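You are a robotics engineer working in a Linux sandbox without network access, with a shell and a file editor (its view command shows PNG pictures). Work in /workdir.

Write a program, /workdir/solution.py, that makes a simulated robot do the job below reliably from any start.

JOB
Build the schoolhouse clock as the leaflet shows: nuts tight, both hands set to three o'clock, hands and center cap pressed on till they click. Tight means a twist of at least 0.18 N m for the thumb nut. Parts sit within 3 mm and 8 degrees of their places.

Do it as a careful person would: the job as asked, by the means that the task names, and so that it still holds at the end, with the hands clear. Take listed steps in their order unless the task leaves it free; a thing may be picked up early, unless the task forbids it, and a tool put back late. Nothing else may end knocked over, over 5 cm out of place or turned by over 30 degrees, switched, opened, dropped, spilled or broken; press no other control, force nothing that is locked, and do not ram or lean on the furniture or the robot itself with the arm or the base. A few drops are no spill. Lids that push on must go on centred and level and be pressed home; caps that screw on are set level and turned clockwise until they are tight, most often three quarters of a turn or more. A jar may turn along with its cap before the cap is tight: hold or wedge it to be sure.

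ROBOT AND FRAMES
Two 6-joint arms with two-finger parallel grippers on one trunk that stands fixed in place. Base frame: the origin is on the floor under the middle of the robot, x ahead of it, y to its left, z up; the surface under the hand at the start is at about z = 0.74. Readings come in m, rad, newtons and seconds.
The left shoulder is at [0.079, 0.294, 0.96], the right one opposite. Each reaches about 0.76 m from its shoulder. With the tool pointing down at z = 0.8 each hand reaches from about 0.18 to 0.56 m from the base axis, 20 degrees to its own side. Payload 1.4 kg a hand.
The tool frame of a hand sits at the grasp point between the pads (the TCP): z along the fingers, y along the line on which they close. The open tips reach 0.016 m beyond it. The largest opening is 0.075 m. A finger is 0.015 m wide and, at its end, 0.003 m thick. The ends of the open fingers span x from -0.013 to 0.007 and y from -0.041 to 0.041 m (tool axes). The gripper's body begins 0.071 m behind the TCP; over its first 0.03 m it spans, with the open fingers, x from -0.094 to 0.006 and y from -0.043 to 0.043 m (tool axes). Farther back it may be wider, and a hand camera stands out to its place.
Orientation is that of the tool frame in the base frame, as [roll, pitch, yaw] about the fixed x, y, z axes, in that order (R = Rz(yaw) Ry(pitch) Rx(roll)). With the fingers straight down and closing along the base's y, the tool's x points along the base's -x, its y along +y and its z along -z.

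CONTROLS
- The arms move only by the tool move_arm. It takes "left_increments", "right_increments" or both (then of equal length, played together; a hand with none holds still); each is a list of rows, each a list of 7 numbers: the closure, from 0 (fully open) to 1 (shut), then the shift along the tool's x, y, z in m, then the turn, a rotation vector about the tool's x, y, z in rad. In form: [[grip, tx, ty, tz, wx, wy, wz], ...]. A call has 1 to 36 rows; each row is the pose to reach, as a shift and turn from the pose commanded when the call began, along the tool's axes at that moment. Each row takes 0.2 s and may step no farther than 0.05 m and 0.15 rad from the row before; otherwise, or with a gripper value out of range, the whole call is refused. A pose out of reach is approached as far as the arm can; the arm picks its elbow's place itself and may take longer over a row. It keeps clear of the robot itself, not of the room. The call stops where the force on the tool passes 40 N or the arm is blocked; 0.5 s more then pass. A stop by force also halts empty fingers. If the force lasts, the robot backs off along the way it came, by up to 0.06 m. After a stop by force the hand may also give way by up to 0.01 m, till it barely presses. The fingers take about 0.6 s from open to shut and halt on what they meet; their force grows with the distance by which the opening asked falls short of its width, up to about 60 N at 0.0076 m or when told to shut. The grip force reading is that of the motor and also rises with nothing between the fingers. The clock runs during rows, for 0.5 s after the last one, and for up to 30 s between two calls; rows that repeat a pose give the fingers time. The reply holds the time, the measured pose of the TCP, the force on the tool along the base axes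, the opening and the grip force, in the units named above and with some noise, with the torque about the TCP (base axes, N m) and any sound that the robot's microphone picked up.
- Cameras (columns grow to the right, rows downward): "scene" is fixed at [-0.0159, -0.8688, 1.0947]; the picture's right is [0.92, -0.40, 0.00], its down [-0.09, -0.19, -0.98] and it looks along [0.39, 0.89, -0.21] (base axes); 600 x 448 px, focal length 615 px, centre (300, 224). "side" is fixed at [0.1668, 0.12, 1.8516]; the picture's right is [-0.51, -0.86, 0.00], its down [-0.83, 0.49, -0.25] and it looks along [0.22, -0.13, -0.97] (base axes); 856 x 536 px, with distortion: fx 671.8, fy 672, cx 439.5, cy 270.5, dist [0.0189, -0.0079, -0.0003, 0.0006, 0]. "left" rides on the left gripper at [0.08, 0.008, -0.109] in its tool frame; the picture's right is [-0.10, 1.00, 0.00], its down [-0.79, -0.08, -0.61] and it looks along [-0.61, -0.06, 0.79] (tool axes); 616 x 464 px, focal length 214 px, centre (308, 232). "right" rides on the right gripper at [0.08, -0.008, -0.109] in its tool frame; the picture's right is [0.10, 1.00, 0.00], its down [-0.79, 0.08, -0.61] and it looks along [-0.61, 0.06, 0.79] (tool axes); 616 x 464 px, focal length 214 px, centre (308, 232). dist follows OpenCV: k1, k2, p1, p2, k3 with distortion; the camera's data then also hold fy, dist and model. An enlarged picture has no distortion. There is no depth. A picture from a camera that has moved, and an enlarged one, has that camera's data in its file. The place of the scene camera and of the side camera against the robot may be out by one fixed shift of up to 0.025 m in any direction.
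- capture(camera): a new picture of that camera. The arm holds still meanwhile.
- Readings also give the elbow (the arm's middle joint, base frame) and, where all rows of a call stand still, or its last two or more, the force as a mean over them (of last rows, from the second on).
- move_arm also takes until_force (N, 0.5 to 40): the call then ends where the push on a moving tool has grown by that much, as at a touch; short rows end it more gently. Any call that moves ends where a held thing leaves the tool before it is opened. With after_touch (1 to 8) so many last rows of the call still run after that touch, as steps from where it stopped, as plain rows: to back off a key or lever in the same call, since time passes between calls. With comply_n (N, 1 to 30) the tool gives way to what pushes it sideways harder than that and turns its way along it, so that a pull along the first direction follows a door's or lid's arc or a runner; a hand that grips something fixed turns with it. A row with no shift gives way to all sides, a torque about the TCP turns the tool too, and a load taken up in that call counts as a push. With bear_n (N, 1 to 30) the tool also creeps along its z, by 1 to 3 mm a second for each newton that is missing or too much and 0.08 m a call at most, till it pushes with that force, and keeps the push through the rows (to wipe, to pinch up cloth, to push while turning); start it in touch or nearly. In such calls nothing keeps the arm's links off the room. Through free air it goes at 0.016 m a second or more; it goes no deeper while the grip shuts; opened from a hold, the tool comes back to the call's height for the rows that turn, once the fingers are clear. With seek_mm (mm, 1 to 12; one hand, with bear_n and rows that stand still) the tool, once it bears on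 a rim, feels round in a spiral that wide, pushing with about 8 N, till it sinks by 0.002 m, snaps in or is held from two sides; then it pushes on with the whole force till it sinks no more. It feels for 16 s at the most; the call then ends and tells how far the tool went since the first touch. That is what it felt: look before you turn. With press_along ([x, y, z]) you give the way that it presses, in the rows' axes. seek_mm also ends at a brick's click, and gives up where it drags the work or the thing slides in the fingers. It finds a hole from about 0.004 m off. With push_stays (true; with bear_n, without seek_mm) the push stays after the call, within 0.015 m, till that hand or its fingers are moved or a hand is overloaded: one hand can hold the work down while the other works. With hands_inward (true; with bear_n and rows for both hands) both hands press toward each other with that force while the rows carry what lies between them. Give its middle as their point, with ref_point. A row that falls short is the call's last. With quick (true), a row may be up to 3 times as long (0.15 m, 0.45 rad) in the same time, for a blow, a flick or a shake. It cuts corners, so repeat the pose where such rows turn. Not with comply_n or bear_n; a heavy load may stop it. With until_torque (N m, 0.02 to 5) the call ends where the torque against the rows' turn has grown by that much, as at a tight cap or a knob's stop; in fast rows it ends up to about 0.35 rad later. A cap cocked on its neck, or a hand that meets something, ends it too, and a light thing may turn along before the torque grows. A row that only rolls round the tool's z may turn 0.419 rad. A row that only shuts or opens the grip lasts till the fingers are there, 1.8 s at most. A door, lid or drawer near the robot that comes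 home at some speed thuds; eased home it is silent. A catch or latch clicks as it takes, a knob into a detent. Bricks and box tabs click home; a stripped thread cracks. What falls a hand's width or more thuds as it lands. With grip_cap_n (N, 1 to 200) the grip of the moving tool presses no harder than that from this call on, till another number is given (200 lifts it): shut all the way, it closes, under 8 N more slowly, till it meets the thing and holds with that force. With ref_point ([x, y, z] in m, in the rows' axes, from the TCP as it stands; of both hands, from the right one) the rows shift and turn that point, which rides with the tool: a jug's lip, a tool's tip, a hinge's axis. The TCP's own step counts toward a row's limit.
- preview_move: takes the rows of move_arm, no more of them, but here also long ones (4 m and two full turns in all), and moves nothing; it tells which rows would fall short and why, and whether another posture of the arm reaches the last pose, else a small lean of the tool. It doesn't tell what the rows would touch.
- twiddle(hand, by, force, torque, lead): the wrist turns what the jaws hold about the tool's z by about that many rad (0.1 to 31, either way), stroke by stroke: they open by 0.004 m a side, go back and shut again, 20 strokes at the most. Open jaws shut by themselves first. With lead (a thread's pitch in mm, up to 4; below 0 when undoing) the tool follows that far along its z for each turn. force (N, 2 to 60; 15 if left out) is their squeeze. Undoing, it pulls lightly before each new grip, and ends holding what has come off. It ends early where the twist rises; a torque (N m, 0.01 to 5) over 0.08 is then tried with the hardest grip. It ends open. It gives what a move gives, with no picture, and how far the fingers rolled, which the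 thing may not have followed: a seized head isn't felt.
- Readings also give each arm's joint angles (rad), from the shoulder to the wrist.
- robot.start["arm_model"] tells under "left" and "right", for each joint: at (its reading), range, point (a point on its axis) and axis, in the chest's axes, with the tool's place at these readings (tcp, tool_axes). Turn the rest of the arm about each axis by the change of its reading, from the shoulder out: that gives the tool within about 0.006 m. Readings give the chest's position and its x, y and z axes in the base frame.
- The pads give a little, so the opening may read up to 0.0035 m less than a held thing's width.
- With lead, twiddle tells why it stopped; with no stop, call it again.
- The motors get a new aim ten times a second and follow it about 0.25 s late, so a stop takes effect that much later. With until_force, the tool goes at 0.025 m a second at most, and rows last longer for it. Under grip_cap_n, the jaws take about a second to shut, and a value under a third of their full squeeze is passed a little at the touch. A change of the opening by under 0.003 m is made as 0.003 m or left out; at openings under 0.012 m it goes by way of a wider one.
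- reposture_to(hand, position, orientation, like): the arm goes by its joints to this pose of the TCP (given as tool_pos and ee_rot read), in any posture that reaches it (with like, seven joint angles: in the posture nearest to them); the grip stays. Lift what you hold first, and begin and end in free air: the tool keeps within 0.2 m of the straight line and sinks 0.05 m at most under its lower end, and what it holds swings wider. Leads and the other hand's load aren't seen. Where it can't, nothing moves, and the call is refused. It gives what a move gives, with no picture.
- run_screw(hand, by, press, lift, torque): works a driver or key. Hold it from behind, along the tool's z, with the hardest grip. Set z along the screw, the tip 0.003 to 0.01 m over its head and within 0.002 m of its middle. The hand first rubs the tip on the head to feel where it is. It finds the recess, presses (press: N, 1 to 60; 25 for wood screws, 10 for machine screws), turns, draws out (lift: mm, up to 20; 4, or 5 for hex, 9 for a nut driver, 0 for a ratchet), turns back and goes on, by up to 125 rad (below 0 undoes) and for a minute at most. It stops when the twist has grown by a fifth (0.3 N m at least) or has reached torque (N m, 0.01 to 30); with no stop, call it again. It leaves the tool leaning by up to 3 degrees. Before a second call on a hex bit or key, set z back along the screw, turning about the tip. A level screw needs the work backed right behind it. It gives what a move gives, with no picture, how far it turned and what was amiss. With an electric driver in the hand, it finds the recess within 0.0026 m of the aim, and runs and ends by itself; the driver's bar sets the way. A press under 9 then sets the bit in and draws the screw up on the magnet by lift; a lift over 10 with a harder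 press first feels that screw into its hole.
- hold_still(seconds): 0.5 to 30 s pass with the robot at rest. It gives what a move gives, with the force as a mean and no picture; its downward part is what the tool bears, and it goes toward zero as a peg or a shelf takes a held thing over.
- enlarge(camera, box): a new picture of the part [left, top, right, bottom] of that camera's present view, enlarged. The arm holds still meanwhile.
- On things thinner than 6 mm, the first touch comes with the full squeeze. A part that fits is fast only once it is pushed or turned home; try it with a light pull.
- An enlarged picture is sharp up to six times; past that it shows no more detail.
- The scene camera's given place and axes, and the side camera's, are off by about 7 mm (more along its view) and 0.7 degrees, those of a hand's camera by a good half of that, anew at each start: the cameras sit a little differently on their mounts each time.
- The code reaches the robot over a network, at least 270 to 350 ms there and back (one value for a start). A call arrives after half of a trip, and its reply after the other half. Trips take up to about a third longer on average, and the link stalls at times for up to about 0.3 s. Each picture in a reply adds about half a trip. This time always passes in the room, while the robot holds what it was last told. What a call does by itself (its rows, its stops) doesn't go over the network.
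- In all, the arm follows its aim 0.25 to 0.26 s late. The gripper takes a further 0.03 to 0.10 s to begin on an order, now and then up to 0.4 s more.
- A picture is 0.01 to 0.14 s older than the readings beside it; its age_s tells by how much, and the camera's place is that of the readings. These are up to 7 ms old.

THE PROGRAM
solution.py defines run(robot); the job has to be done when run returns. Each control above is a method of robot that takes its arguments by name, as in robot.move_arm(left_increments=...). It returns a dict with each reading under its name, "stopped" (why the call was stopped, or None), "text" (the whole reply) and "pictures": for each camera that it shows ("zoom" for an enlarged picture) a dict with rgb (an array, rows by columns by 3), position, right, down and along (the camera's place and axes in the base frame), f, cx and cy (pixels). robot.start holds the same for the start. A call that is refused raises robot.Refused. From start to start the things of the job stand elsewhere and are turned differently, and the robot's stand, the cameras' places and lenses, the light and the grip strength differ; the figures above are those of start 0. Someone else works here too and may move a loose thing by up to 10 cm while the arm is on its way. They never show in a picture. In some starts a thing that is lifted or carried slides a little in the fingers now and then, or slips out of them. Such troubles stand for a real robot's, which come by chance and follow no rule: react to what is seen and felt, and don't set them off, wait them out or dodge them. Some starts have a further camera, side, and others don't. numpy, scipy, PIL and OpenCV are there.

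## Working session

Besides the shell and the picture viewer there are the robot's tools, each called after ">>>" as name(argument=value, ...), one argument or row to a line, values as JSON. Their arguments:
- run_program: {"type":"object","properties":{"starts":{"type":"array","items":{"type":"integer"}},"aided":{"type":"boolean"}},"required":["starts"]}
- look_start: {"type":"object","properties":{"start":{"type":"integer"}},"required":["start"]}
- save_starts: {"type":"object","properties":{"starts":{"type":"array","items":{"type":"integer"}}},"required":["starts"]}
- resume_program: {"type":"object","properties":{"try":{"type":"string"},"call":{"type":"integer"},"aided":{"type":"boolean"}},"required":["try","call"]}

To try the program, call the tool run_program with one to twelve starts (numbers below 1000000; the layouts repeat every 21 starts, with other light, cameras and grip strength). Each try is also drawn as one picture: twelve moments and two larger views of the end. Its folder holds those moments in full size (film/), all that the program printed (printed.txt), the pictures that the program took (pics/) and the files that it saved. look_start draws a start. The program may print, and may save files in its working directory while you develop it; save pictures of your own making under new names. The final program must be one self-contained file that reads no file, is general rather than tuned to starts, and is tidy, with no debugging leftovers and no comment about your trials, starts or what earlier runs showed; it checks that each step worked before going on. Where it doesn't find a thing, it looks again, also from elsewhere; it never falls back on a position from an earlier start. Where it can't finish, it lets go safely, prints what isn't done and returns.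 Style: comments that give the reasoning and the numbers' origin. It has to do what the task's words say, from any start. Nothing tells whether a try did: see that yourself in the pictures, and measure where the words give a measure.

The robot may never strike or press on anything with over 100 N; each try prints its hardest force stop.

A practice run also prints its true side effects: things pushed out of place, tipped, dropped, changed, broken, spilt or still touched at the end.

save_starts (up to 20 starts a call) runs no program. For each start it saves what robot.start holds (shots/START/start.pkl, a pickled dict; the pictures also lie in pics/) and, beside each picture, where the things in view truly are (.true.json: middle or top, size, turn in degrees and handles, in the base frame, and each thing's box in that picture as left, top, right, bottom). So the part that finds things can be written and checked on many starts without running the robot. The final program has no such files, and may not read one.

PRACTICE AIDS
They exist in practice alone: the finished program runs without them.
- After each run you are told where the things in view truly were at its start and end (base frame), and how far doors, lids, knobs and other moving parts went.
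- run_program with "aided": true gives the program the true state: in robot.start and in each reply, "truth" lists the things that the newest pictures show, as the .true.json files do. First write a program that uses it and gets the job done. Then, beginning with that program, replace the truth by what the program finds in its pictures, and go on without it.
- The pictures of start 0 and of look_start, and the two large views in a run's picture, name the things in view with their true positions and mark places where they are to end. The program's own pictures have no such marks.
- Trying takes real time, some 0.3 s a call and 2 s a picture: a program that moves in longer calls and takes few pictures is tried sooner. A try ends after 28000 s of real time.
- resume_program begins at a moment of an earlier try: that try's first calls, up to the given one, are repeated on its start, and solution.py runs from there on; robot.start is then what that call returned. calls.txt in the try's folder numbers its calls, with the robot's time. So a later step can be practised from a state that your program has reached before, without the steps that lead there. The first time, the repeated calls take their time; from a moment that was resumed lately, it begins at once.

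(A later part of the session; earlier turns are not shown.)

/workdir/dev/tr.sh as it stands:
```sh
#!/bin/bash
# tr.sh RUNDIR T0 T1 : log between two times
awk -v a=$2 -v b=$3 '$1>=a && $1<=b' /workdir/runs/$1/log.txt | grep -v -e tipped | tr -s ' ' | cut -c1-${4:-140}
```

>>> run_program(
  starts=[93,94,95,96,97,98,99,100,101,102,103,104],
)

```text
start 93: the program ran to its end; ended at 1360 s after 726 calls; force stops 0; side effects: none; picture: runs/045_start93/film.png
truly, at the start (base frame, m): clock back middle [0.353, 0.117, 0.77], turned 86.0 degrees; minute gear middle [0.475, -0.013, 0.763], turned -121.0 degrees; double gear middle [0.581, 0.095, 0.747], turned 78.0 degrees; hour gear middle [0.378, -0.124, 0.755], turned -176.0 degrees; clock dial middle [0.501, 0.335, 0.746], turned -74.0 degrees; thumb nut middle [0.477, -0.091, 0.745], turned -38.0 degrees; thumb nut middle [0.513, 0.068, 0.745], turned -1.0 degrees; thumb nut middle [0.297, -0.065, 0.745], turned 179.0 degrees; short hour hand middle [0.389, -0.025, 0.744], turned 90.0 degrees; long minute hand middle [0.299, 0.367, 0.744], turned 114.0 degrees; center cap middle [0.647, -0.156, 0.745], turned 45.0 degrees; top bar middle [0.3, -0.5, 0.748], turned -90.0 degrees; red bead middle [0.315, -0.348, 0.748], turned -90.0 degrees; middle beam middle [0.365, -0.5, 0.746], turned -90.0 degrees; green bead middle [0.381, -0.348, 0.748], turned -90.0 degrees; yellow bead middle [0.315, -0.282, 0.748], turned -90.0 degrees
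truly, at the end (base frame, m): clock back middle [0.356, 0.098, 0.77], turned -170.0 degrees; minute gear middle [0.352, 0.119, 0.771], turned -80.0 degrees; double gear middle [0.321, 0.113, 0.755], turned 101.0 degrees; hour gear middle [0.352, 0.119, 0.77], turned -13.0 degrees; clock dial middle [0.355, 0.098, 0.77], turned -170.0 degrees; thumb nut middle [0.399, 0.184, 0.773], turned 57.0 degrees; thumb nut middle [0.287, 0.165, 0.773], turned -42.0 degrees; thumb nut middle [0.367, 0.036, 0.773], turned -164.0 degrees; short hour hand middle [0.339, 0.117, 0.781], turned -170.0 degrees; long minute hand middle [0.356, 0.095, 0.79], turned -170.0 degrees; center cap middle [0.352, 0.118, 0.8], turned 75.0 degrees; yellow bead middle [0.315, -0.282, 0.748], turned -90.0 degrees; red bead middle [0.315, -0.348, 0.748], turned -90.0 degrees; blue bead middle [0.315, -0.216, 0.748], turned -90.0 degrees; blue bead middle [0.381, -0.282, 0.748], turned -90.0 degrees; green bead middle [0.381, -0.348, 0.748], turned -90.0 degrees
trouble: 579 the nut is not where it was
The clock is built.

start 94: the program ran to its end; ended at 1385 s after 745 calls; force stops 0; side effects: none; picture: runs/045_start94/film.png
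truly, at the start (base frame, m): clock back middle [0.401, 0.111, 0.77], turned 98.0 degrees; minute gear middle [0.608, -0.079, 0.763], turned 126.0 degrees; double gear middle [0.546, -0.052, 0.747], turned -68.0 degrees; hour gear middle [0.565, 0.123, 0.755], turned -109.0 degrees; clock dial middle [0.535, 0.329, 0.746], turned 1.0 degrees; thumb nut middle [0.306, -0.028, 0.745], turned 43.0 degrees; thumb nut middle [0.37, -0.036, 0.745], turned -17.0 degrees; thumb nut middle [0.345, -0.098, 0.745], turned -78.0 degrees; short hour hand middle [0.574, -0.191, 0.744], turned -104.0 degrees; long minute hand middle [0.35, 0.309, 0.744], turned -108.0 degrees; center cap middle [0.287, -0.203, 0.745], turned -6.0 degrees; top bar middle [0.35, -0.5, 0.748], turned -90.0 degrees; red bead middle [0.365, -0.348, 0.748], turned -90.0 degrees; middle beam middle [0.415, -0.5, 0.746], turned -90.0 degrees; green bead middle [0.431, -0.348, 0.748], turned -90.0 degrees; yellow bead middle [0.365, -0.282, 0.748], turned -90.0 degrees
truly, at the end (base frame, m): clock back middle [0.354, 0.079, 0.77], turned 155.0 degrees; minute gear middle [0.363, 0.098, 0.771], turned -120.0 degrees; double gear middle [0.334, 0.112, 0.755], turned 67.0 degrees; hour gear middle [0.363, 0.098, 0.77], turned -70.0 degrees; clock dial middle [0.354, 0.08, 0.77], turned 154.0 degrees; thumb nut middle [0.327, 0.022, 0.773], turned 105.0 degrees; thumb nut middle [0.336, 0.174, 0.773], turned -31.0 degrees; thumb nut middle [0.439, 0.125, 0.773], turned 41.0 degrees; short hour hand middle [0.352, 0.103, 0.781], turned 155.0 degrees; long minute hand middle [0.353, 0.077, 0.79], turned 155.0 degrees; center cap middle [0.363, 0.098, 0.8], turned -42.0 degrees; yellow bead middle [0.365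, -0.282, 0.748], turned -90.0 degrees; red bead middle [0.365, -0.348, 0.748], turned -90.0 degrees; blue bead middle [0.365, -0.216, 0.748], turned -90.0 degrees; blue bead middle [0.431, -0.282, 0.748], turned -90.0 degrees; green bead middle [0.431, -0.348, 0.748], turned -90.0 degrees
The clock is built.

start 95: the program ran to its end; ended at 1501 s after 815 calls; force stops 0; side effects: none; picture: runs/045_start95/film.png
truly, at the start (base frame, m): clock back middle [0.481, 0.128, 0.77], turned -89.0 degrees; minute gear middle [0.629, 0.146, 0.763], turned -14.0 degrees; double gear middle [0.321, 0.067, 0.747], turned -120.0 degrees; hour gear middle [0.523, -0.117, 0.755], turned 3.0 degrees; clock dial middle [0.459, 0.314, 0.746], turned -93.0 degrees; thumb nut middle [0.347, 0.137, 0.745], turned 110.0 degrees; thumb nut middle [0.579, -0.028, 0.745], turned 37.0 degrees; thumb nut middle [0.334, 0.188, 0.745], turned -60.0 degrees; short hour hand middle [0.626, -0.136, 0.744], turned -30.0 degrees; long minute hand middle [0.305, 0.254, 0.744], turned -79.0 degrees; center cap middle [0.328, -0.016, 0.745], turned -68.0 degrees; blue bead middle [0.365, -0.216, 0.748], turned -90.0 degrees; yellow bead middle [0.431, -0.216, 0.748], turned -90.0 degrees; yellow bead middle [0.365, -0.282, 0.748], turned -90.0 degrees; blue bead middle [0.431, -0.282, 0.748], turned -90.0 degrees; red bead middle [0.497, -0.216, 0.748], turned -90.0 degrees
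truly, at the end (base frame, m): clock back middle [0.357, -0.073, 0.77], turned 145.0 degrees; minute gear middle [0.369, -0.056, 0.771], turned 179.0 degrees; double gear middle [0.343, -0.037, 0.755], turned 12.0 degrees; hour gear middle [0.369, -0.056, 0.77], turned 177.0 degrees; clock dial middle [0.358, -0.072, 0.77], turned 144.0 degrees; thumb nut middle [0.321, -0.124, 0.773], turned 83.0 degrees; thumb nut middle [0.356, 0.024, 0.773], turned 36.0 degrees; thumb nut middle [0.449, -0.042, 0.773], turned 178.0 degrees; short hour hand middle [0.358, -0.048, 0.781], turned 144.0 degrees; long minute hand middle [0.355, -0.075, 0.79], turned 144.0 degrees; center cap middle [0.369, -0.055, 0.8], turned -36.0 degrees; yellow bead middle [0.365, -0.282, 0.748], turned -90.0 degrees; red bead middle [0.365, -0.348, 0.748], turned -90.0 degrees; blue bead middle [0.365, -0.216, 0.748], turned -90.0 degrees; blue bead middle [0.431, -0.282, 0.748], turned -90.0 degrees; green bead middle [0.431, -0.348, 0.748], turned -90.0 degrees
trouble: 146 moved meanwhile: cap
The clock is built.

start 96: the program ran to its end; ended at 1398 s after 778 calls; force stops 0; side effects: none; picture: runs/045_start96/film.png
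truly, at the start (base frame, m): clock back middle [0.46, 0.066, 0.77], turned 85.0 degrees; minute gear middle [0.31, 0.107, 0.763], turned 84.0 degrees; double gear middle [0.26, 0.011, 0.747], turned 131.0 degrees; hour gear middle [0.527, -0.179, 0.755], turned -43.0 degrees; clock dial middle [0.403, 0.308, 0.746], turned 20.0 degrees; thumb nut middle [0.342, -0.076, 0.745], turned 39.0 degrees; thumb nut middle [0.564, -0.07, 0.745], turned 64.0 degrees; thumb nut middle [0.377, -0.19, 0.745], turned 69.0 degrees; short hour hand middle [0.284, -0.204, 0.744], turned 65.0 degrees; long minute hand middle [0.244, 0.332, 0.744], turned 4.0 degrees; center cap middle [0.507, -0.267, 0.745], turned 36.0 degrees; blue bead middle [0.315, -0.266, 0.748], turned -90.0 degrees; yellow bead middle [0.381, -0.266, 0.748], turned -90.0 degrees; red bead middle [0.447, -0.266, 0.748], turned -90.0 degrees; yellow bead middle [0.315, -0.332, 0.748], turned -90.0 degrees; blue bead middle [0.381, -0.332, 0.748], turned -90.0 degrees
truly, at the end (base frame, m): clock back middle [0.383, 0.044, 0.77], turned 130.0 degrees; minute gear middle [0.399, 0.058, 0.771], turned 118.0 degrees; double gear middle [0.379, 0.083, 0.755], turned -71.0 degrees; hour gear middle [0.399, 0.057, 0.77], turned 53.0 degrees; clock dial middle [0.383, 0.045, 0.77], turned 130.0 degrees; thumb nut middle [0.335, 0.004, 0.773], turned 38.0 degrees; thumb nut middle [0.407, 0.138, 0.773], turned 58.0 degrees; thumb nut middle [0.48, 0.05, 0.773], turned 155.0 degrees; short hour hand middle [0.391, 0.067, 0.781], turned 129.0 degrees; long minute hand middle [0.381, 0.043, 0.79], turned 130.0 degrees; center cap middle [0.399, 0.058, 0.8], turned -170.0 degrees; blue bead middle [0.315, -0.266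, 0.748], turned -90.0 degrees; yellow bead middle [0.315, -0.332, 0.748], turned -90.0 degrees; red bead middle [0.315, -0.398, 0.748], turned -90.0 degrees; yellow bead middle [0.381, -0.266, 0.748], turned -90.0 degrees; blue bead middle [0.381, -0.332, 0.748], turned -90.0 degrees
The clock is built.

start 97: the program ran to its end; ended at 1467 s after 793 calls; force stops 0; side effects: none; picture: runs/045_start97/film.png
truly, at the start (base frame, m): clock back middle [0.595, 0.167, 0.77], turned -176.0 degrees; minute gear middle [0.469, 0.137, 0.763], turned 10.0 degrees; double gear middle [0.391, -0.084, 0.747], turned 13.0 degrees; hour gear middle [0.565, -0.01, 0.755], turned -177.0 degrees; clock dial middle [0.557, 0.41, 0.746], turned -31.0 degrees; thumb nut middle [0.362, 0.051, 0.745], turned 135.0 degrees; thumb nut middle [0.52, -0.118, 0.745], turned -99.0 degrees; thumb nut middle [0.393, 0.117, 0.745], turned -116.0 degrees; short hour hand middle [0.479, 0.026, 0.744], turned 161.0 degrees; long minute hand middle [0.358, 0.345, 0.744], turned -58.0 degrees; center cap middle [0.377, -0.021, 0.745], turned -121.0 degrees; top bar middle [0.4, -0.45, 0.748], turned -90.0 degrees; middle beam middle [0.465, -0.45, 0.746], turned -90.0 degrees; red bead middle [0.415, -0.298, 0.748], turned -90.0 degrees; green bead middle [0.481, -0.298, 0.748], turned -90.0 degrees; yellow bead middle [0.415, -0.232, 0.748], turned -90.0 degrees
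truly, at the end (base frame, m): clock back middle [0.438, 0.117, 0.77], turned -41.0 degrees; minute gear middle [0.424, 0.101, 0.771], turned 148.0 degrees; double gear middle [0.448, 0.08, 0.755], turned 161.0 degrees; hour gear middle [0.424, 0.101, 0.77], turned -68.0 degrees; clock dial middle [0.437, 0.115, 0.77], turned -41.0 degrees; thumb nut middle [0.43, 0.021, 0.773], turned -104.0 degrees; thumb nut middle [0.479, 0.164, 0.773], turned 146.0 degrees; thumb nut middle [0.344, 0.095, 0.773], turned -25.0 degrees; short hour hand middle [0.433, 0.093, 0.781], turned -41.0 degrees; long minute hand middle [0.439, 0.119, 0.79], turned -41.0 degrees; center cap middle [0.424, 0.101, 0.8], turned 4.0 degrees; red bead middle [0.415, -0.298, 0.748], turned -90.0 degrees; yellow bead middle [0.415, -0.232, 0.748], turned -90.0 degrees; top bar middle [0.4, -0.45, 0.748], turned -90.0 degrees; blue bead middle [0.415, -0.166, 0.748], turned -90.0 degrees; green bead middle [0.481, -0.298, 0.748], turned -90.0 degrees
The clock is built.

start 98: the program ran to its end; ended at 1414 s after 750 calls; force stops 1, the hardest at 40 N; side effects: none; picture: runs/045_start98/film.png
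truly, at the start (base frame, m): clock back middle [0.483, 0.055, 0.77], turned -89.0 degrees; minute gear middle [0.281, 0.19, 0.763], turned 178.0 degrees; double gear middle [0.335, 0.063, 0.747], turned -150.0 degrees; hour gear middle [0.319, -0.135, 0.755], turned 89.0 degrees; clock dial middle [0.514, 0.244, 0.746], turned -92.0 degrees; thumb nut middle [0.41, -0.097, 0.745], turned 136.0 degrees; thumb nut middle [0.493, -0.099, 0.745], turned 49.0 degrees; thumb nut middle [0.596, -0.064, 0.745], turned 0.0 degrees; short hour hand middle [0.56, -0.12, 0.744], turned -34.0 degrees; long minute hand middle [0.343, 0.221, 0.744], turned 93.0 degrees; center cap middle [0.578, -0.2, 0.745], turned -7.0 degrees; top bar middle [0.35, -0.55, 0.748], turned -90.0 degrees; middle beam middle [0.415, -0.55, 0.746], turned -90.0 degrees; red bead middle [0.365, -0.398, 0.748], turned -90.0 degrees; green bead middle [0.431, -0.398, 0.748], turned -90.0 degrees; counting frame foot middle [0.52, -0.55, 0.816], turned -90.0 degrees
truly, at the end (base frame, m): clock back middle [0.382, 0.018, 0.77], turned -150.0 degrees; minute gear middle [0.371, 0.036, 0.771], turned 101.0 degrees; double gear middle [0.344, 0.02, 0.755], turned 139.0 degrees; hour gear middle [0.371, 0.036, 0.77], turned 81.0 degrees; clock dial middle [0.382, 0.02, 0.77], turned -150.0 degrees; thumb nut middle [0.294, 0.057, 0.773], turned 146.0 degrees; thumb nut middle [0.414, -0.036, 0.773], turned 52.0 degrees; thumb nut middle [0.392, 0.114, 0.773], turned 15.0 degrees; short hour hand middle [0.36, 0.029, 0.781], turned -149.0 degrees; long minute hand middle [0.383, 0.016, 0.79], turned -150.0 degrees; center cap middle [0.372, 0.036, 0.8], turned -22.0 degrees; yellow bead middle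 [0.365, -0.332, 0.748], turned -90.0 degrees; blue bead middle [0.365, -0.266, 0.748], turned -90.0 degrees; red bead middle [0.365, -0.398, 0.748], turned -90.0 degrees; blue bead middle [0.431, -0.332, 0.748], turned -90.0 degrees; yellow bead middle [0.431, -0.266, 0.748], turned -90.0 degrees
trouble: 640 the right arm was stopped: stopped in row 6 (left hand): the force on 
The clock is built.

start 99: the program ran to its end; ended at 347 s after 229 calls; force stops 0; side effects: none; picture: runs/045_start99/film.png
truly, at the start (base frame, m): clock back middle [0.478, 0.026, 0.77], turned -7.0 degrees; minute gear middle [0.509, -0.113, 0.763], turned -145.0 degrees; double gear middle [0.628, 0.06, 0.747], turned 83.0 degrees; hour gear middle [0.597, -0.127, 0.755], turned -23.0 degrees; clock dial middle [0.427, 0.242, 0.746], turned 96.0 degrees; thumb nut middle [0.421, -0.134, 0.745], turned 26.0 degrees; thumb nut middle [0.664, -0.181, 0.745], turned 94.0 degrees; thumb nut middle [0.341, 0.02, 0.745], turned 116.0 degrees; short hour hand middle [0.501, -0.193, 0.744], turned 48.0 degrees; long minute hand middle [0.334, -0.057, 0.744], turned 156.0 degrees; center cap middle [0.44, -0.236, 0.745], turned 84.0 degrees; blue bead middle [0.415, -0.316, 0.748], turned -90.0 degrees; yellow bead middle [0.481, -0.316, 0.748], turned -90.0 degrees; yellow bead middle [0.415, -0.382, 0.748], turned -90.0 degrees; red bead middle [0.547, -0.316, 0.748], turned -90.0 degrees; blue bead middle [0.481, -0.382, 0.748], turned -90.0 degrees
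truly, at the end (base frame, m): clock back middle [0.408, -0.07, 0.77], turned -7.0 degrees; minute gear middle [0.406, -0.091, 0.771], turned 150.0 degrees; double gear middle [0.438, -0.094, 0.761], turned 104.0 degrees; hour gear middle [0.597, -0.127, 0.755], turned -23.0 degrees; clock dial middle [0.427, 0.242, 0.746], turned 96.0 degrees; thumb nut middle [0.359, -0.312, 0.745], turned -4.0 degrees; thumb nut middle [0.664, -0.181, 0.745], turned 94.0 degrees; thumb nut middle [0.341, 0.02, 0.745], turned 116.0 degrees; short hour hand middle [0.501, -0.193, 0.744], turned 48.0 degrees; long minute hand middle [0.331, -0.241, 0.744], turned 6.0 degrees; center cap middle [0.44, -0.236, 0.745], turned 84.0 degrees; blue bead middle [0.415, -0.316, 0.748], turned -90.0 degrees; yellow bead middle [0.415, -0.382, 0.748], turned -90.0 degrees; red bead middle [0.415, -0.448, 0.748], turned -90.0 degrees; yellow bead middle [0.481, -0.316, 0.748], turned -90.0 degrees; blue bead middle [0.481, -0.382, 0.748], turned -90.0 degrees
trouble: 323 the double gear does not go down
trouble: 334 the double gear cannot be reached on the clock
trouble: 337 the double gear cannot be reached on the clock
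trouble: 340 the double gear cannot be reached on the clock
trouble: 343 the double gear cannot be reached on the clock
Given up: the double gear cannot be reached on the clock
Not done: dial, double gear, hour gear, nut, nut, nut, hour hand, minute hand, cap

start 100: the program ran to its end; ended at 1337 s after 760 calls; force stops 0; side effects: none; picture: runs/045_start100/film.png
truly, at the start (base frame, m): clock back middle [0.555, 0.075, 0.77], turned -91.0 degrees; minute gear middle [0.477, -0.073, 0.763], turned 78.0 degrees; double gear middle [0.406, -0.122, 0.747], turned -123.0 degrees; hour gear middle [0.608, -0.157, 0.755], turned 116.0 degrees; clock dial middle [0.553, 0.271, 0.746], turned 177.0 degrees; thumb nut middle [0.368, -0.189, 0.745], turned 171.0 degrees; thumb nut middle [0.632, -0.051, 0.745], turned 150.0 degrees; thumb nut middle [0.34, 0.007, 0.745], turned 113.0 degrees; short hour hand middle [0.36, 0.187, 0.744], turned -177.0 degrees; long minute hand middle [0.415, 0.066, 0.744], turned -146.0 degrees; center cap middle [0.555, -0.059, 0.745], turned -80.0 degrees; blue bead middle [0.415, -0.266, 0.748], turned -90.0 degrees; yellow bead middle [0.481, -0.266, 0.748], turned -90.0 degrees; yellow bead middle [0.415, -0.332, 0.748], turned -90.0 degrees; blue bead middle [0.481, -0.332, 0.748], turned -90.0 degrees; red bead middle [0.547, -0.266, 0.748], turned -90.0 degrees
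truly, at the end (base frame, m): clock back middle [0.4, 0.033, 0.77], turned 175.0 degrees; minute gear middle [0.401, 0.054, 0.771], turned 37.0 degrees; double gear middle [0.369, 0.057, 0.755], turned -151.0 degrees; hour gear middle [0.401, 0.054, 0.77], turned 99.0 degrees; clock dial middle [0.4, 0.035, 0.77], turned 175.0 degrees; thumb nut middle [0.395, -0.03, 0.773], turned 149.0 degrees; thumb nut middle [0.349, 0.116, 0.773], turned -139.0 degrees; thumb nut middle [0.463, 0.106, 0.773], turned 65.0 degrees; short hour hand middle [0.389, 0.055, 0.781], turned 175.0 degrees; long minute hand middle [0.399, 0.031, 0.79], turned 175.0 degrees; center cap middle [0.401, 0.054, 0.8], turned -13.0 degrees; yellow bead middle [0.415, -0.332, 0.748], turned -90.0 degrees; blue bead middle [0.415, -0.266, 0.748], turned -90.0 degrees; red bead middle [0.415, -0.398, 0.748], turned -90.0 degrees; blue bead middle [0.481, -0.332, 0.748], turned -90.0 degrees; yellow bead middle [0.481, -0.266, 0.748], turned -90.0 degrees
trouble: 101 the nut is not where it was
The clock is built.

start 101: the program ran to its end; ended at 1685 s after 949 calls; force stops 0; side effects: none; picture: runs/045_start101/film.png
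truly, at the start (base frame, m): clock back middle [0.563, 0.087, 0.77], turned -90.0 degrees; minute gear middle [0.447, -0.119, 0.763], turned -179.0 degrees; double gear middle [0.507, -0.073, 0.747], turned -64.0 degrees; hour gear middle [0.696, -0.078, 0.755], turned -3.0 degrees; clock dial middle [0.569, 0.288, 0.746], turned 6.0 degrees; thumb nut middle [0.394, -0.025, 0.745], turned 66.0 degrees; thumb nut middle [0.678, -0.159, 0.745], turned -139.0 degrees; thumb nut middle [0.732, 0.001, 0.745], turned -130.0 degrees; short hour hand middle [0.407, 0.114, 0.744], turned 1.0 degrees; long minute hand middle [0.421, 0.371, 0.744], turned -121.0 degrees; center cap middle [0.484, -0.159, 0.745], turned 143.0 degrees; top bar middle [0.45, -0.5, 0.748], turned -90.0 degrees; red bead middle [0.465, -0.348, 0.748], turned -90.0 degrees; middle beam middle [0.515, -0.5, 0.746], turned -90.0 degrees; yellow bead middle [0.465, -0.282, 0.748], turned -90.0 degrees; green bead middle [0.531, -0.348, 0.748], turned -90.0 degrees
truly, at the end (base frame, m): clock back middle [0.424, -0.051, 0.77], turned -5.0 degrees; minute gear middle [0.422, -0.072, 0.771], turned -63.0 degrees; double gear middle [0.454, -0.075, 0.755], turned -178.0 degrees; hour gear middle [0.422, -0.073, 0.77], turned 117.0 degrees; clock dial middle [0.423, -0.052, 0.77], turned -5.0 degrees; thumb nut middle [0.429, 0.012, 0.773], turned -174.0 degrees; thumb nut middle [0.474, -0.134, 0.773], turned -138.0 degrees; thumb nut middle [0.36, -0.124, 0.773], turned 130.0 degrees; short hour hand middle [0.434, -0.074, 0.781], turned -6.0 degrees; long minute hand middle [0.424, -0.049, 0.79], turned -6.0 degrees; center cap middle [0.422, -0.072, 0.8], turned 157.0 degrees; yellow bead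 middle [0.465, -0.282, 0.748], turned -90.0 degrees; red bead middle [0.465, -0.348, 0.748], turned -90.0 degrees; blue bead middle [0.465, -0.216, 0.748], turned -90.0 degrees; top bar middle [0.45, -0.5, 0.748], turned -90.0 degrees; blue bead middle [0.531, -0.282, 0.748], turned -90.0 degrees
trouble: 852 the nut is not where it was
trouble: 1185 the nut is not where it was
trouble: 1206 moved meanwhile: nut
The clock is built.

start 102: the program ran to its end; ended at 1428 s after 793 calls; force stops 0; side effects: none; picture: runs/045_start102/film.png
truly, at the start (base frame, m): clock back middle [0.531, 0.02, 0.77], turned -90.0 degrees; minute gear middle [0.713, -0.245, 0.763], turned 126.0 degrees; double gear middle [0.582, -0.19, 0.747], turned -169.0 degrees; hour gear middle [0.494, -0.152, 0.755], turned 152.0 degrees; clock dial middle [0.545, 0.232, 0.746], turned 100.0 degrees; thumb nut middle [0.496, -0.267, 0.745], turned -114.0 degrees; thumb nut middle [0.375, -0.258, 0.745], turned -12.0 degrees; thumb nut middle [0.408, 0.046, 0.745], turned 99.0 degrees; short hour hand middle [0.658, 0.021, 0.744], turned 91.0 degrees; long minute hand middle [0.354, -0.014, 0.744], turned -19.0 degrees; center cap middle [0.396, 0.114, 0.745], turned -164.0 degrees; blue bead middle [0.415, -0.316, 0.748], turned -90.0 degrees; yellow bead middle [0.481, -0.316, 0.748], turned -90.0 degrees; yellow bead middle [0.415, -0.382, 0.748], turned -90.0 degrees; red bead middle [0.547, -0.316, 0.748], turned -90.0 degrees; blue bead middle [0.481, -0.382, 0.748], turned -90.0 degrees
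truly, at the end (base frame, m): clock back middle [0.393, -0.018, 0.77], turned 28.0 degrees; minute gear middle [0.403, -0.037, 0.771], turned -149.0 degrees; double gear middle [0.431, -0.021, 0.755], turned 135.0 degrees; hour gear middle [0.403, -0.037, 0.77], turned 159.0 degrees; clock dial middle [0.393, -0.019, 0.77], turned 28.0 degrees; thumb nut middle [0.379, -0.114, 0.773], turned 170.0 degrees; thumb nut middle [0.48, -0.06, 0.773], turned 47.0 degrees; thumb nut middle [0.363, 0.038, 0.773], turned 100.0 degrees; short hour hand middle [0.414, -0.031, 0.781], turned 28.0 degrees; long minute hand middle [0.392, -0.016, 0.79], turned 28.0 degrees; center cap middle [0.403, -0.037, 0.8], turned 119.0 degrees; blue bead middle [0.415, -0.316, 0.748], turned -90.0 degrees; yellow bead middle [0.415, -0.382, 0.748], turned -90.0 degrees; red bead middle [0.415, -0.448, 0.748], turned -90.0 degrees; yellow bead middle [0.481, -0.316, 0.748], turned -90.0 degrees; blue bead middle [0.481, -0.382, 0.748], turned -90.0 degrees
The clock is built.

start 103: the program ran to its end; ended at 1502 s after 796 calls; force stops 0; side effects: none; picture: runs/045_start103/film.png
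truly, at the start (base frame, m): clock back middle [0.547, 0.126, 0.77], turned -104.0 degrees; minute gear middle [0.536, -0.067, 0.763], turned 169.0 degrees; double gear middle [0.662, -0.089, 0.747], turned -86.0 degrees; hour gear middle [0.713, -0.219, 0.755], turned 47.0 degrees; clock dial middle [0.586, 0.341, 0.746], turned -79.0 degrees; thumb nut middle [0.353, 0.161, 0.745], turned 21.0 degrees; thumb nut middle [0.373, 0.011, 0.745], turned -123.0 degrees; thumb nut middle [0.416, -0.082, 0.745], turned -164.0 degrees; short hour hand middle [0.47, -0.045, 0.744], turned -72.0 degrees; long minute hand middle [0.414, 0.28, 0.744], turned 102.0 degrees; center cap middle [0.359, 0.096, 0.745], turned -92.0 degrees; top bar middle [0.4, -0.5, 0.748], turned -90.0 degrees; red bead middle [0.415, -0.348, 0.748], turned -90.0 degrees; yellow bead middle [0.415, -0.282, 0.748], turned -90.0 degrees; middle beam middle [0.465, -0.5, 0.746], turned -90.0 degrees; green bead middle [0.481, -0.348, 0.748], turned -90.0 degrees
truly, at the end (base frame, m): clock back middle [0.394, -0.081, 0.77], turned 149.0 degrees; minute gear middle [0.405, -0.063, 0.771], turned 79.0 degrees; double gear middle [0.377, -0.046, 0.755], turned -152.0 degrees; hour gear middle [0.405, -0.063, 0.77], turned -11.0 degrees; clock dial middle [0.395, -0.079, 0.77], turned 149.0 degrees; thumb nut middle [0.483, -0.043, 0.773], turned -82.0 degrees; thumb nut middle [0.385, 0.016, 0.773], turned -139.0 degrees; thumb nut middle [0.361, -0.135, 0.773], turned 91.0 degrees; short hour hand middle [0.394, -0.057, 0.781], turned 150.0 degrees; long minute hand middle [0.393, -0.083, 0.79], turned 150.0 degrees; center cap middle [0.405, -0.063, 0.8], turned 177.0 degrees; yellow bead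 middle [0.415, -0.282, 0.748], turned -90.0 degrees; red bead middle [0.415, -0.348, 0.748], turned -90.0 degrees; blue bead middle [0.415, -0.216, 0.748], turned -90.0 degrees; blue bead middle [0.481, -0.282, 0.748], turned -90.0 degrees; green bead middle [0.481, -0.348, 0.748], turned -90.0 degrees
The clock is built.

start 104: the program ran to its end; ended at 305 s after 212 calls; force stops 0; side effects: none; picture: runs/045_start104/film.png
truly, at the start (base frame, m): clock back middle [0.442, 0.126, 0.77], turned -98.0 degrees; minute gear middle [0.272, 0.136, 0.763], turned 65.0 degrees; double gear middle [0.622, -0.259, 0.747], turned -163.0 degrees; hour gear middle [0.305, -0.022, 0.755], turned -166.0 degrees; clock dial middle [0.502, 0.333, 0.746], turned -96.0 degrees; thumb nut middle [0.489, -0.034, 0.745], turned 86.0 degrees; thumb nut middle [0.28, -0.111, 0.745], turned -160.0 degrees; thumb nut middle [0.285, 0.186, 0.745], turned -51.0 degrees; short hour hand middle [0.425, -0.125, 0.744], turned 92.0 degrees; long minute hand middle [0.314, 0.348, 0.744], turned 137.0 degrees; center cap middle [0.557, -0.003, 0.745], turned -158.0 degrees; blue bead middle [0.365, -0.216, 0.748], turned -90.0 degrees; yellow bead middle [0.431, -0.216, 0.748], turned -90.0 degrees; yellow bead middle [0.365, -0.282, 0.748], turned -90.0 degrees; blue bead middle [0.431, -0.282, 0.748], turned -90.0 degrees; red bead middle [0.497, -0.216, 0.748], turned -90.0 degrees
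truly, at the end (base frame, m): clock back middle [0.421, 0.098, 0.77], turned -92.0 degrees; minute gear middle [0.401, 0.099, 0.771], turned 54.0 degrees; double gear middle [0.399, 0.067, 0.755], turned -93.0 degrees; hour gear middle [0.401, 0.099, 0.77], turned 175.0 degrees; clock dial middle [0.502, 0.333, 0.746], turned -96.0 degrees; thumb nut middle [0.489, -0.034, 0.745], turned 86.0 degrees; thumb nut middle [0.28, -0.111, 0.745], turned -160.0 degrees; thumb nut middle [0.285, 0.186, 0.745], turned -51.0 degrees; short hour hand middle [0.425, -0.125, 0.744], turned 92.0 degrees; long minute hand middle [0.314, 0.348, 0.744], turned 137.0 degrees; center cap middle [0.557, -0.003, 0.745], turned -158.0 degrees; yellow bead middle [0.365, -0.282, 0.748], turned -90.0 degrees; red bead middle [0.365, -0.348, 0.748], turned -90.0 degrees; blue bead middle [0.365, -0.216, 0.748], turned -90.0 degrees; blue bead middle [0.431, -0.282, 0.748], turned -90.0 degrees; green bead middle [0.431, -0.348, 0.748], turned -90.0 degrees
trouble: 282 the hour gear does not go down
trouble: 292 the hour gear cannot be reached on the clock
trouble: 295 the hour gear cannot be reached on the clock
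trouble: 299 the hour gear cannot be reached on the clock
trouble: 302 the hour gear cannot be reached on the clock
Given up: the hour gear cannot be reached on the clock
Not done: dial, hour gear, nut, nut, nut, hour hand, minute hand, cap
```

```bash
cd /workdir; dev/tr.sh 045_start99 268 335 110 | grep -v " go "; echo; dev/tr.sh 045_start104 225 293 110 | grep -v " go "
```

```text
 269.1 close in [-0.45 -0.07 0.44]
 270.3 grip double gear 13.2
 271.8 load double gear 0.952 0.76 13.2 change [ 0.18 -0.15 0.15 0.1 0.07 0.53] in tool [10.48 -0.04 22.83]
 275.1 clock 0.868 [402.64 -92.55 743.81 -0.06 -0.07 -6.76]
 275.1 load double gear 0.957 0.963 13.2 change [ 0.02 -0.01 -0.01 0.02 0.09 0.13] in tool [10.47 -0.05 22.86]
 279.1 at [2.28 1.33] 51.4 0 push 0 [-1.1, 2.4, -0.8] 
 280.8 at [ 5.1 -1.11] 40.8 0 push 0 [0.3, -1.1, -0.8] 
 282.4 at [3.27 0.6 ] 28.8 0 push 0 [1.2, -0.6, -0.4] 
 282.4 clock 0.878 [402.46 -93.18 743.92 -0.1 -0.06 -6.88]
 282.4 load double gear 0.761 0.749 13.2 change [-0.03 0. 0.01 -0.02 0.03 12.22] in tool [10.48 -0.06 22.83]
 286.2 at [-3.11 2.58] 14 0 push 2 [-0.8, 2.3, 0.9] 
 286.2 CAUGHT double gear 1 [-3.11 2.58] in tool [2.4 2.59]
 287.7 at [-1.85 3.52] 12.7 0 push 2 [0.0, -0.4, 3.3] 
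 289.1 at [-1.96 3.3 ] 12.4 0 push 2.3 [0.0, -0.8, 4.1] 
 290.4 at [-0.99 1.77] 15.7 0 push 0 [0.5, -1.5, -0.3] 
 291.9 at [-1.83 2.19] 12.7 0 push 2.6 [-0.8, 0.8, 3.7] 
 293.1 at [-0.76 2.82] 13.7 0 push 0 [-0.5, -0.1, 0.4] 
 294.6 at [-1.23 2.83] 12.3 0 push 2.9 [-0.9, -0.5, 4.3] 
 295.8 at [-0.87 2.23] 13.6 0 push 0 [1.9, -3.6, -0.3] 
 297.3 at [-2.05 1.63] 12 0 push 3.2 [-0.3, 1.4, 3.7] 
 298.5 at [-0.63 2.48] 13.7 0 push 0 [-0.1, 0.6, -1.2] 
 299.9 at [-1.88 2.17] 12 0 push 3.5 [-1.8, 2.5, 3.7] 
 301.2 at [-0.14 2.69] 13.4 0 push 0 [-0.2, -0.1, 0.6] 
 302.8 at [-1.35 2.32] 11.9 0 push 3.8 [0.4, -1.7, 5.5] 
 304.1 at [-0.99 1.63] 13.7 0 push 0 [0.4, 0.4, -0.2] 
 305.7 at [-1.91 1.51] 11.8 0 push 4.1 [-0.7, -0.7, 5.6] 
 307.0 at [0.09 3.01] 13.4 0 push 0 [0.0, 0.7, -1.2] 
 308.7 at [-1.16 2.33] 11.8 0 push 4.4 [1.2, -1.0, 5.0] 
 309.9 at [-0.81 1.88] 13.5 0 push 0 [1.5, -2.3, 0.7] 
 311.6 at [-1.91 1.93] 11.5 0 push 4.7 [0.2, 0.4, 5.2] 
 312.9 at [-1.01 1.83] 13.3 0 push 0 [0.0, 0.2, -0.9] 
 314.6 at [-1.96 1.78] 11.7 0 push 5 [-1.1, 1.9, 4.7] 
 315.9 at [0.34 2.44] 13 0 push 0 [0.1, 1.1, -0.8] 
 317.5 at [-1.7 1.48] 11.3 0 push 5.3 [-2.7, 2.1, 5.8] 
 318.8 at [-1.09 0.86] 13 0 push 0 [-1.1, 2.1, 1.4] 
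 320.4 at [-2.25 0.59] 11.2 0 push 5.6 [-0.3, 1.1, 6.9] 
 321.7 at [-0.45 1.29] 14.2 0 push 0 [1.8, -2.5, -1.4] 
 323.3 at [-2.26 1.71] 11.3 0 push 5.9 [-0.5, 0.6, 6.5] 
 333.7 TROUBLE the double gear cannot be reached on the clock

 227.1 clock 0.927 [403.01 88.51 742.46 -0.12 -0.1 -98.67]
 227.1 load hour gear 0.904 0.91 19.8 change [ 0.03 -0. 0.07 -0.1 0.05 0.05] in tool [-0.87 -0.12 24.3 ]
 231.1 at [0.79 0.04] 62.3 0 push 0 [-2.2, 2.1, 0.0] 
 232.8 at [-0.2 -0.8] 59 0 push 0 [-2.4, 2.1, -0.6] 
 232.8 clock 0.937 [402.1 88.36 742.51 -0.17 -0.11 -98.64]
 232.8 load hour gear 0.921 0.921 19.8 change [ 0.02 -0.02 -0.02 -0.1 0.03 -0. ] in tool [-0.9 -0.11 24.32]
 236.4 at [0.15 0.04] 46.8 0 push 2 [2.8, -2.7, -0.9] 
 236.4 CAUGHT hour gear 1 [0.15 0.04] in tool [-0.15 0. ]
 238.0 at [0.68 1.06] 45.5 0 push 0 [0.4, -0.2, 5.6] 
 239.4 at [-0.04 -1.08] 46.4 0 push 0 [-0.2, 0.1, -0.2] 
 240.8 at [1.06 0.14] 40.5 0 push 2 [-1.7, 0.4, -0.2] 
 242.4 at [0.2 0.5] 39.6 0 push 0 [-1.7, 0.0, 5.5] 
 243.7 at [-0.49 0.31] 39.9 0 push 0 [-0.5, 0.0, 1.0] 
 245.1 at [0.22 0.92] 38 0 push 2.3 [-2.8, 1.6, 0.4] 
 246.8 at [0.61 0.3 ] 24.1 0 push 0 [-1.8, 0.6, 0.1] 
 248.4 at [-0.31 1.01] 22.8 0 push 0 [-0.9, 0.9, 1.8] 
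 249.9 at [-0.35 0.74] 22.5 0 push 2.6 [-1.7, 0.4, 3.4] 
 251.6 at [-0.06 0.6 ] 22.8 0 push 0 [-0.9, 1.2, 0.6] 
 253.0 at [-0.34 0.74] 22.4 0 push 2.9 [-0.6, -0.1, 4.3] 
 254.6 at [-0.64 0.86] 22.7 0 push 0 [-1.9, 0.2, 2.1] 
 256.2 at [0.62 0.42] 22.5 0 push 3.2 [-2.4, 1.1, 4.5] 
 257.8 at [0.46 0.84] 22.4 0 push 0 [0.7, -1.0, 0.8] 
 259.5 at [1.38 0.91] 21.9 0 push 3.5 [1.2, -2.1, 6.5] 
 261.1 at [0.68 1.35] 22.4 0 push 0 [3.0, -1.7, 2.7] 
 262.6 at [-0.04 2.26] 21.8 0 push 3.8 [1.6, -1.6, 5.7] 
 264.3 at [-0.56 2.03] 22.6 0 push 0 [-0.6, -0.4, 1.7] 
 265.7 at [-0.38 2.2 ] 21.5 0 push 4.1 [0.8, -1.4, 6.6] 
 267.4 at [-0.56 2.16] 22.1 0 push 0 [0.3, -0.1, 0.9] 
 269.3 at [-2.17 -0.54] 21.7 0 push 4.4 [-0.5, 0.8, 5.3] 
 270.9 at [-2.99 -0.51] 22.4 0 push 0 [-1.9, 2.3, 1.2] 
 272.6 at [-0.85 -1.69] 20.7 0 push 4.7 [-1.2, 0.8, 3.9] 
 274.2 at [-0.17 0.55] 20.3 0 push 5 [-0.1, 0.6, 5.6] 
 276.1 at [-1.41 4. ] 19.4 0 push 5.3 [1.4, -0.7, 6.5] 
 277.4 at [-3.27 0.83] 20.2 0 push 0 [0.1, 0.5, -0.9] 
 278.8 at [-3.47 1.11] 19.1 0 push 5.6 [-4.2, 3.2, 6.1] 
 280.1 at [-2.98 0.59] 20.7 0 push 0 [2.6, -1.1, -0.8] 
 281.6 at [-2.24 0.16] 19.2 0 push 5.9 [-1.8, 1.5, 5.5] 
 292.2 TROUBLE the hour gear cannot be reached on the clock
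```

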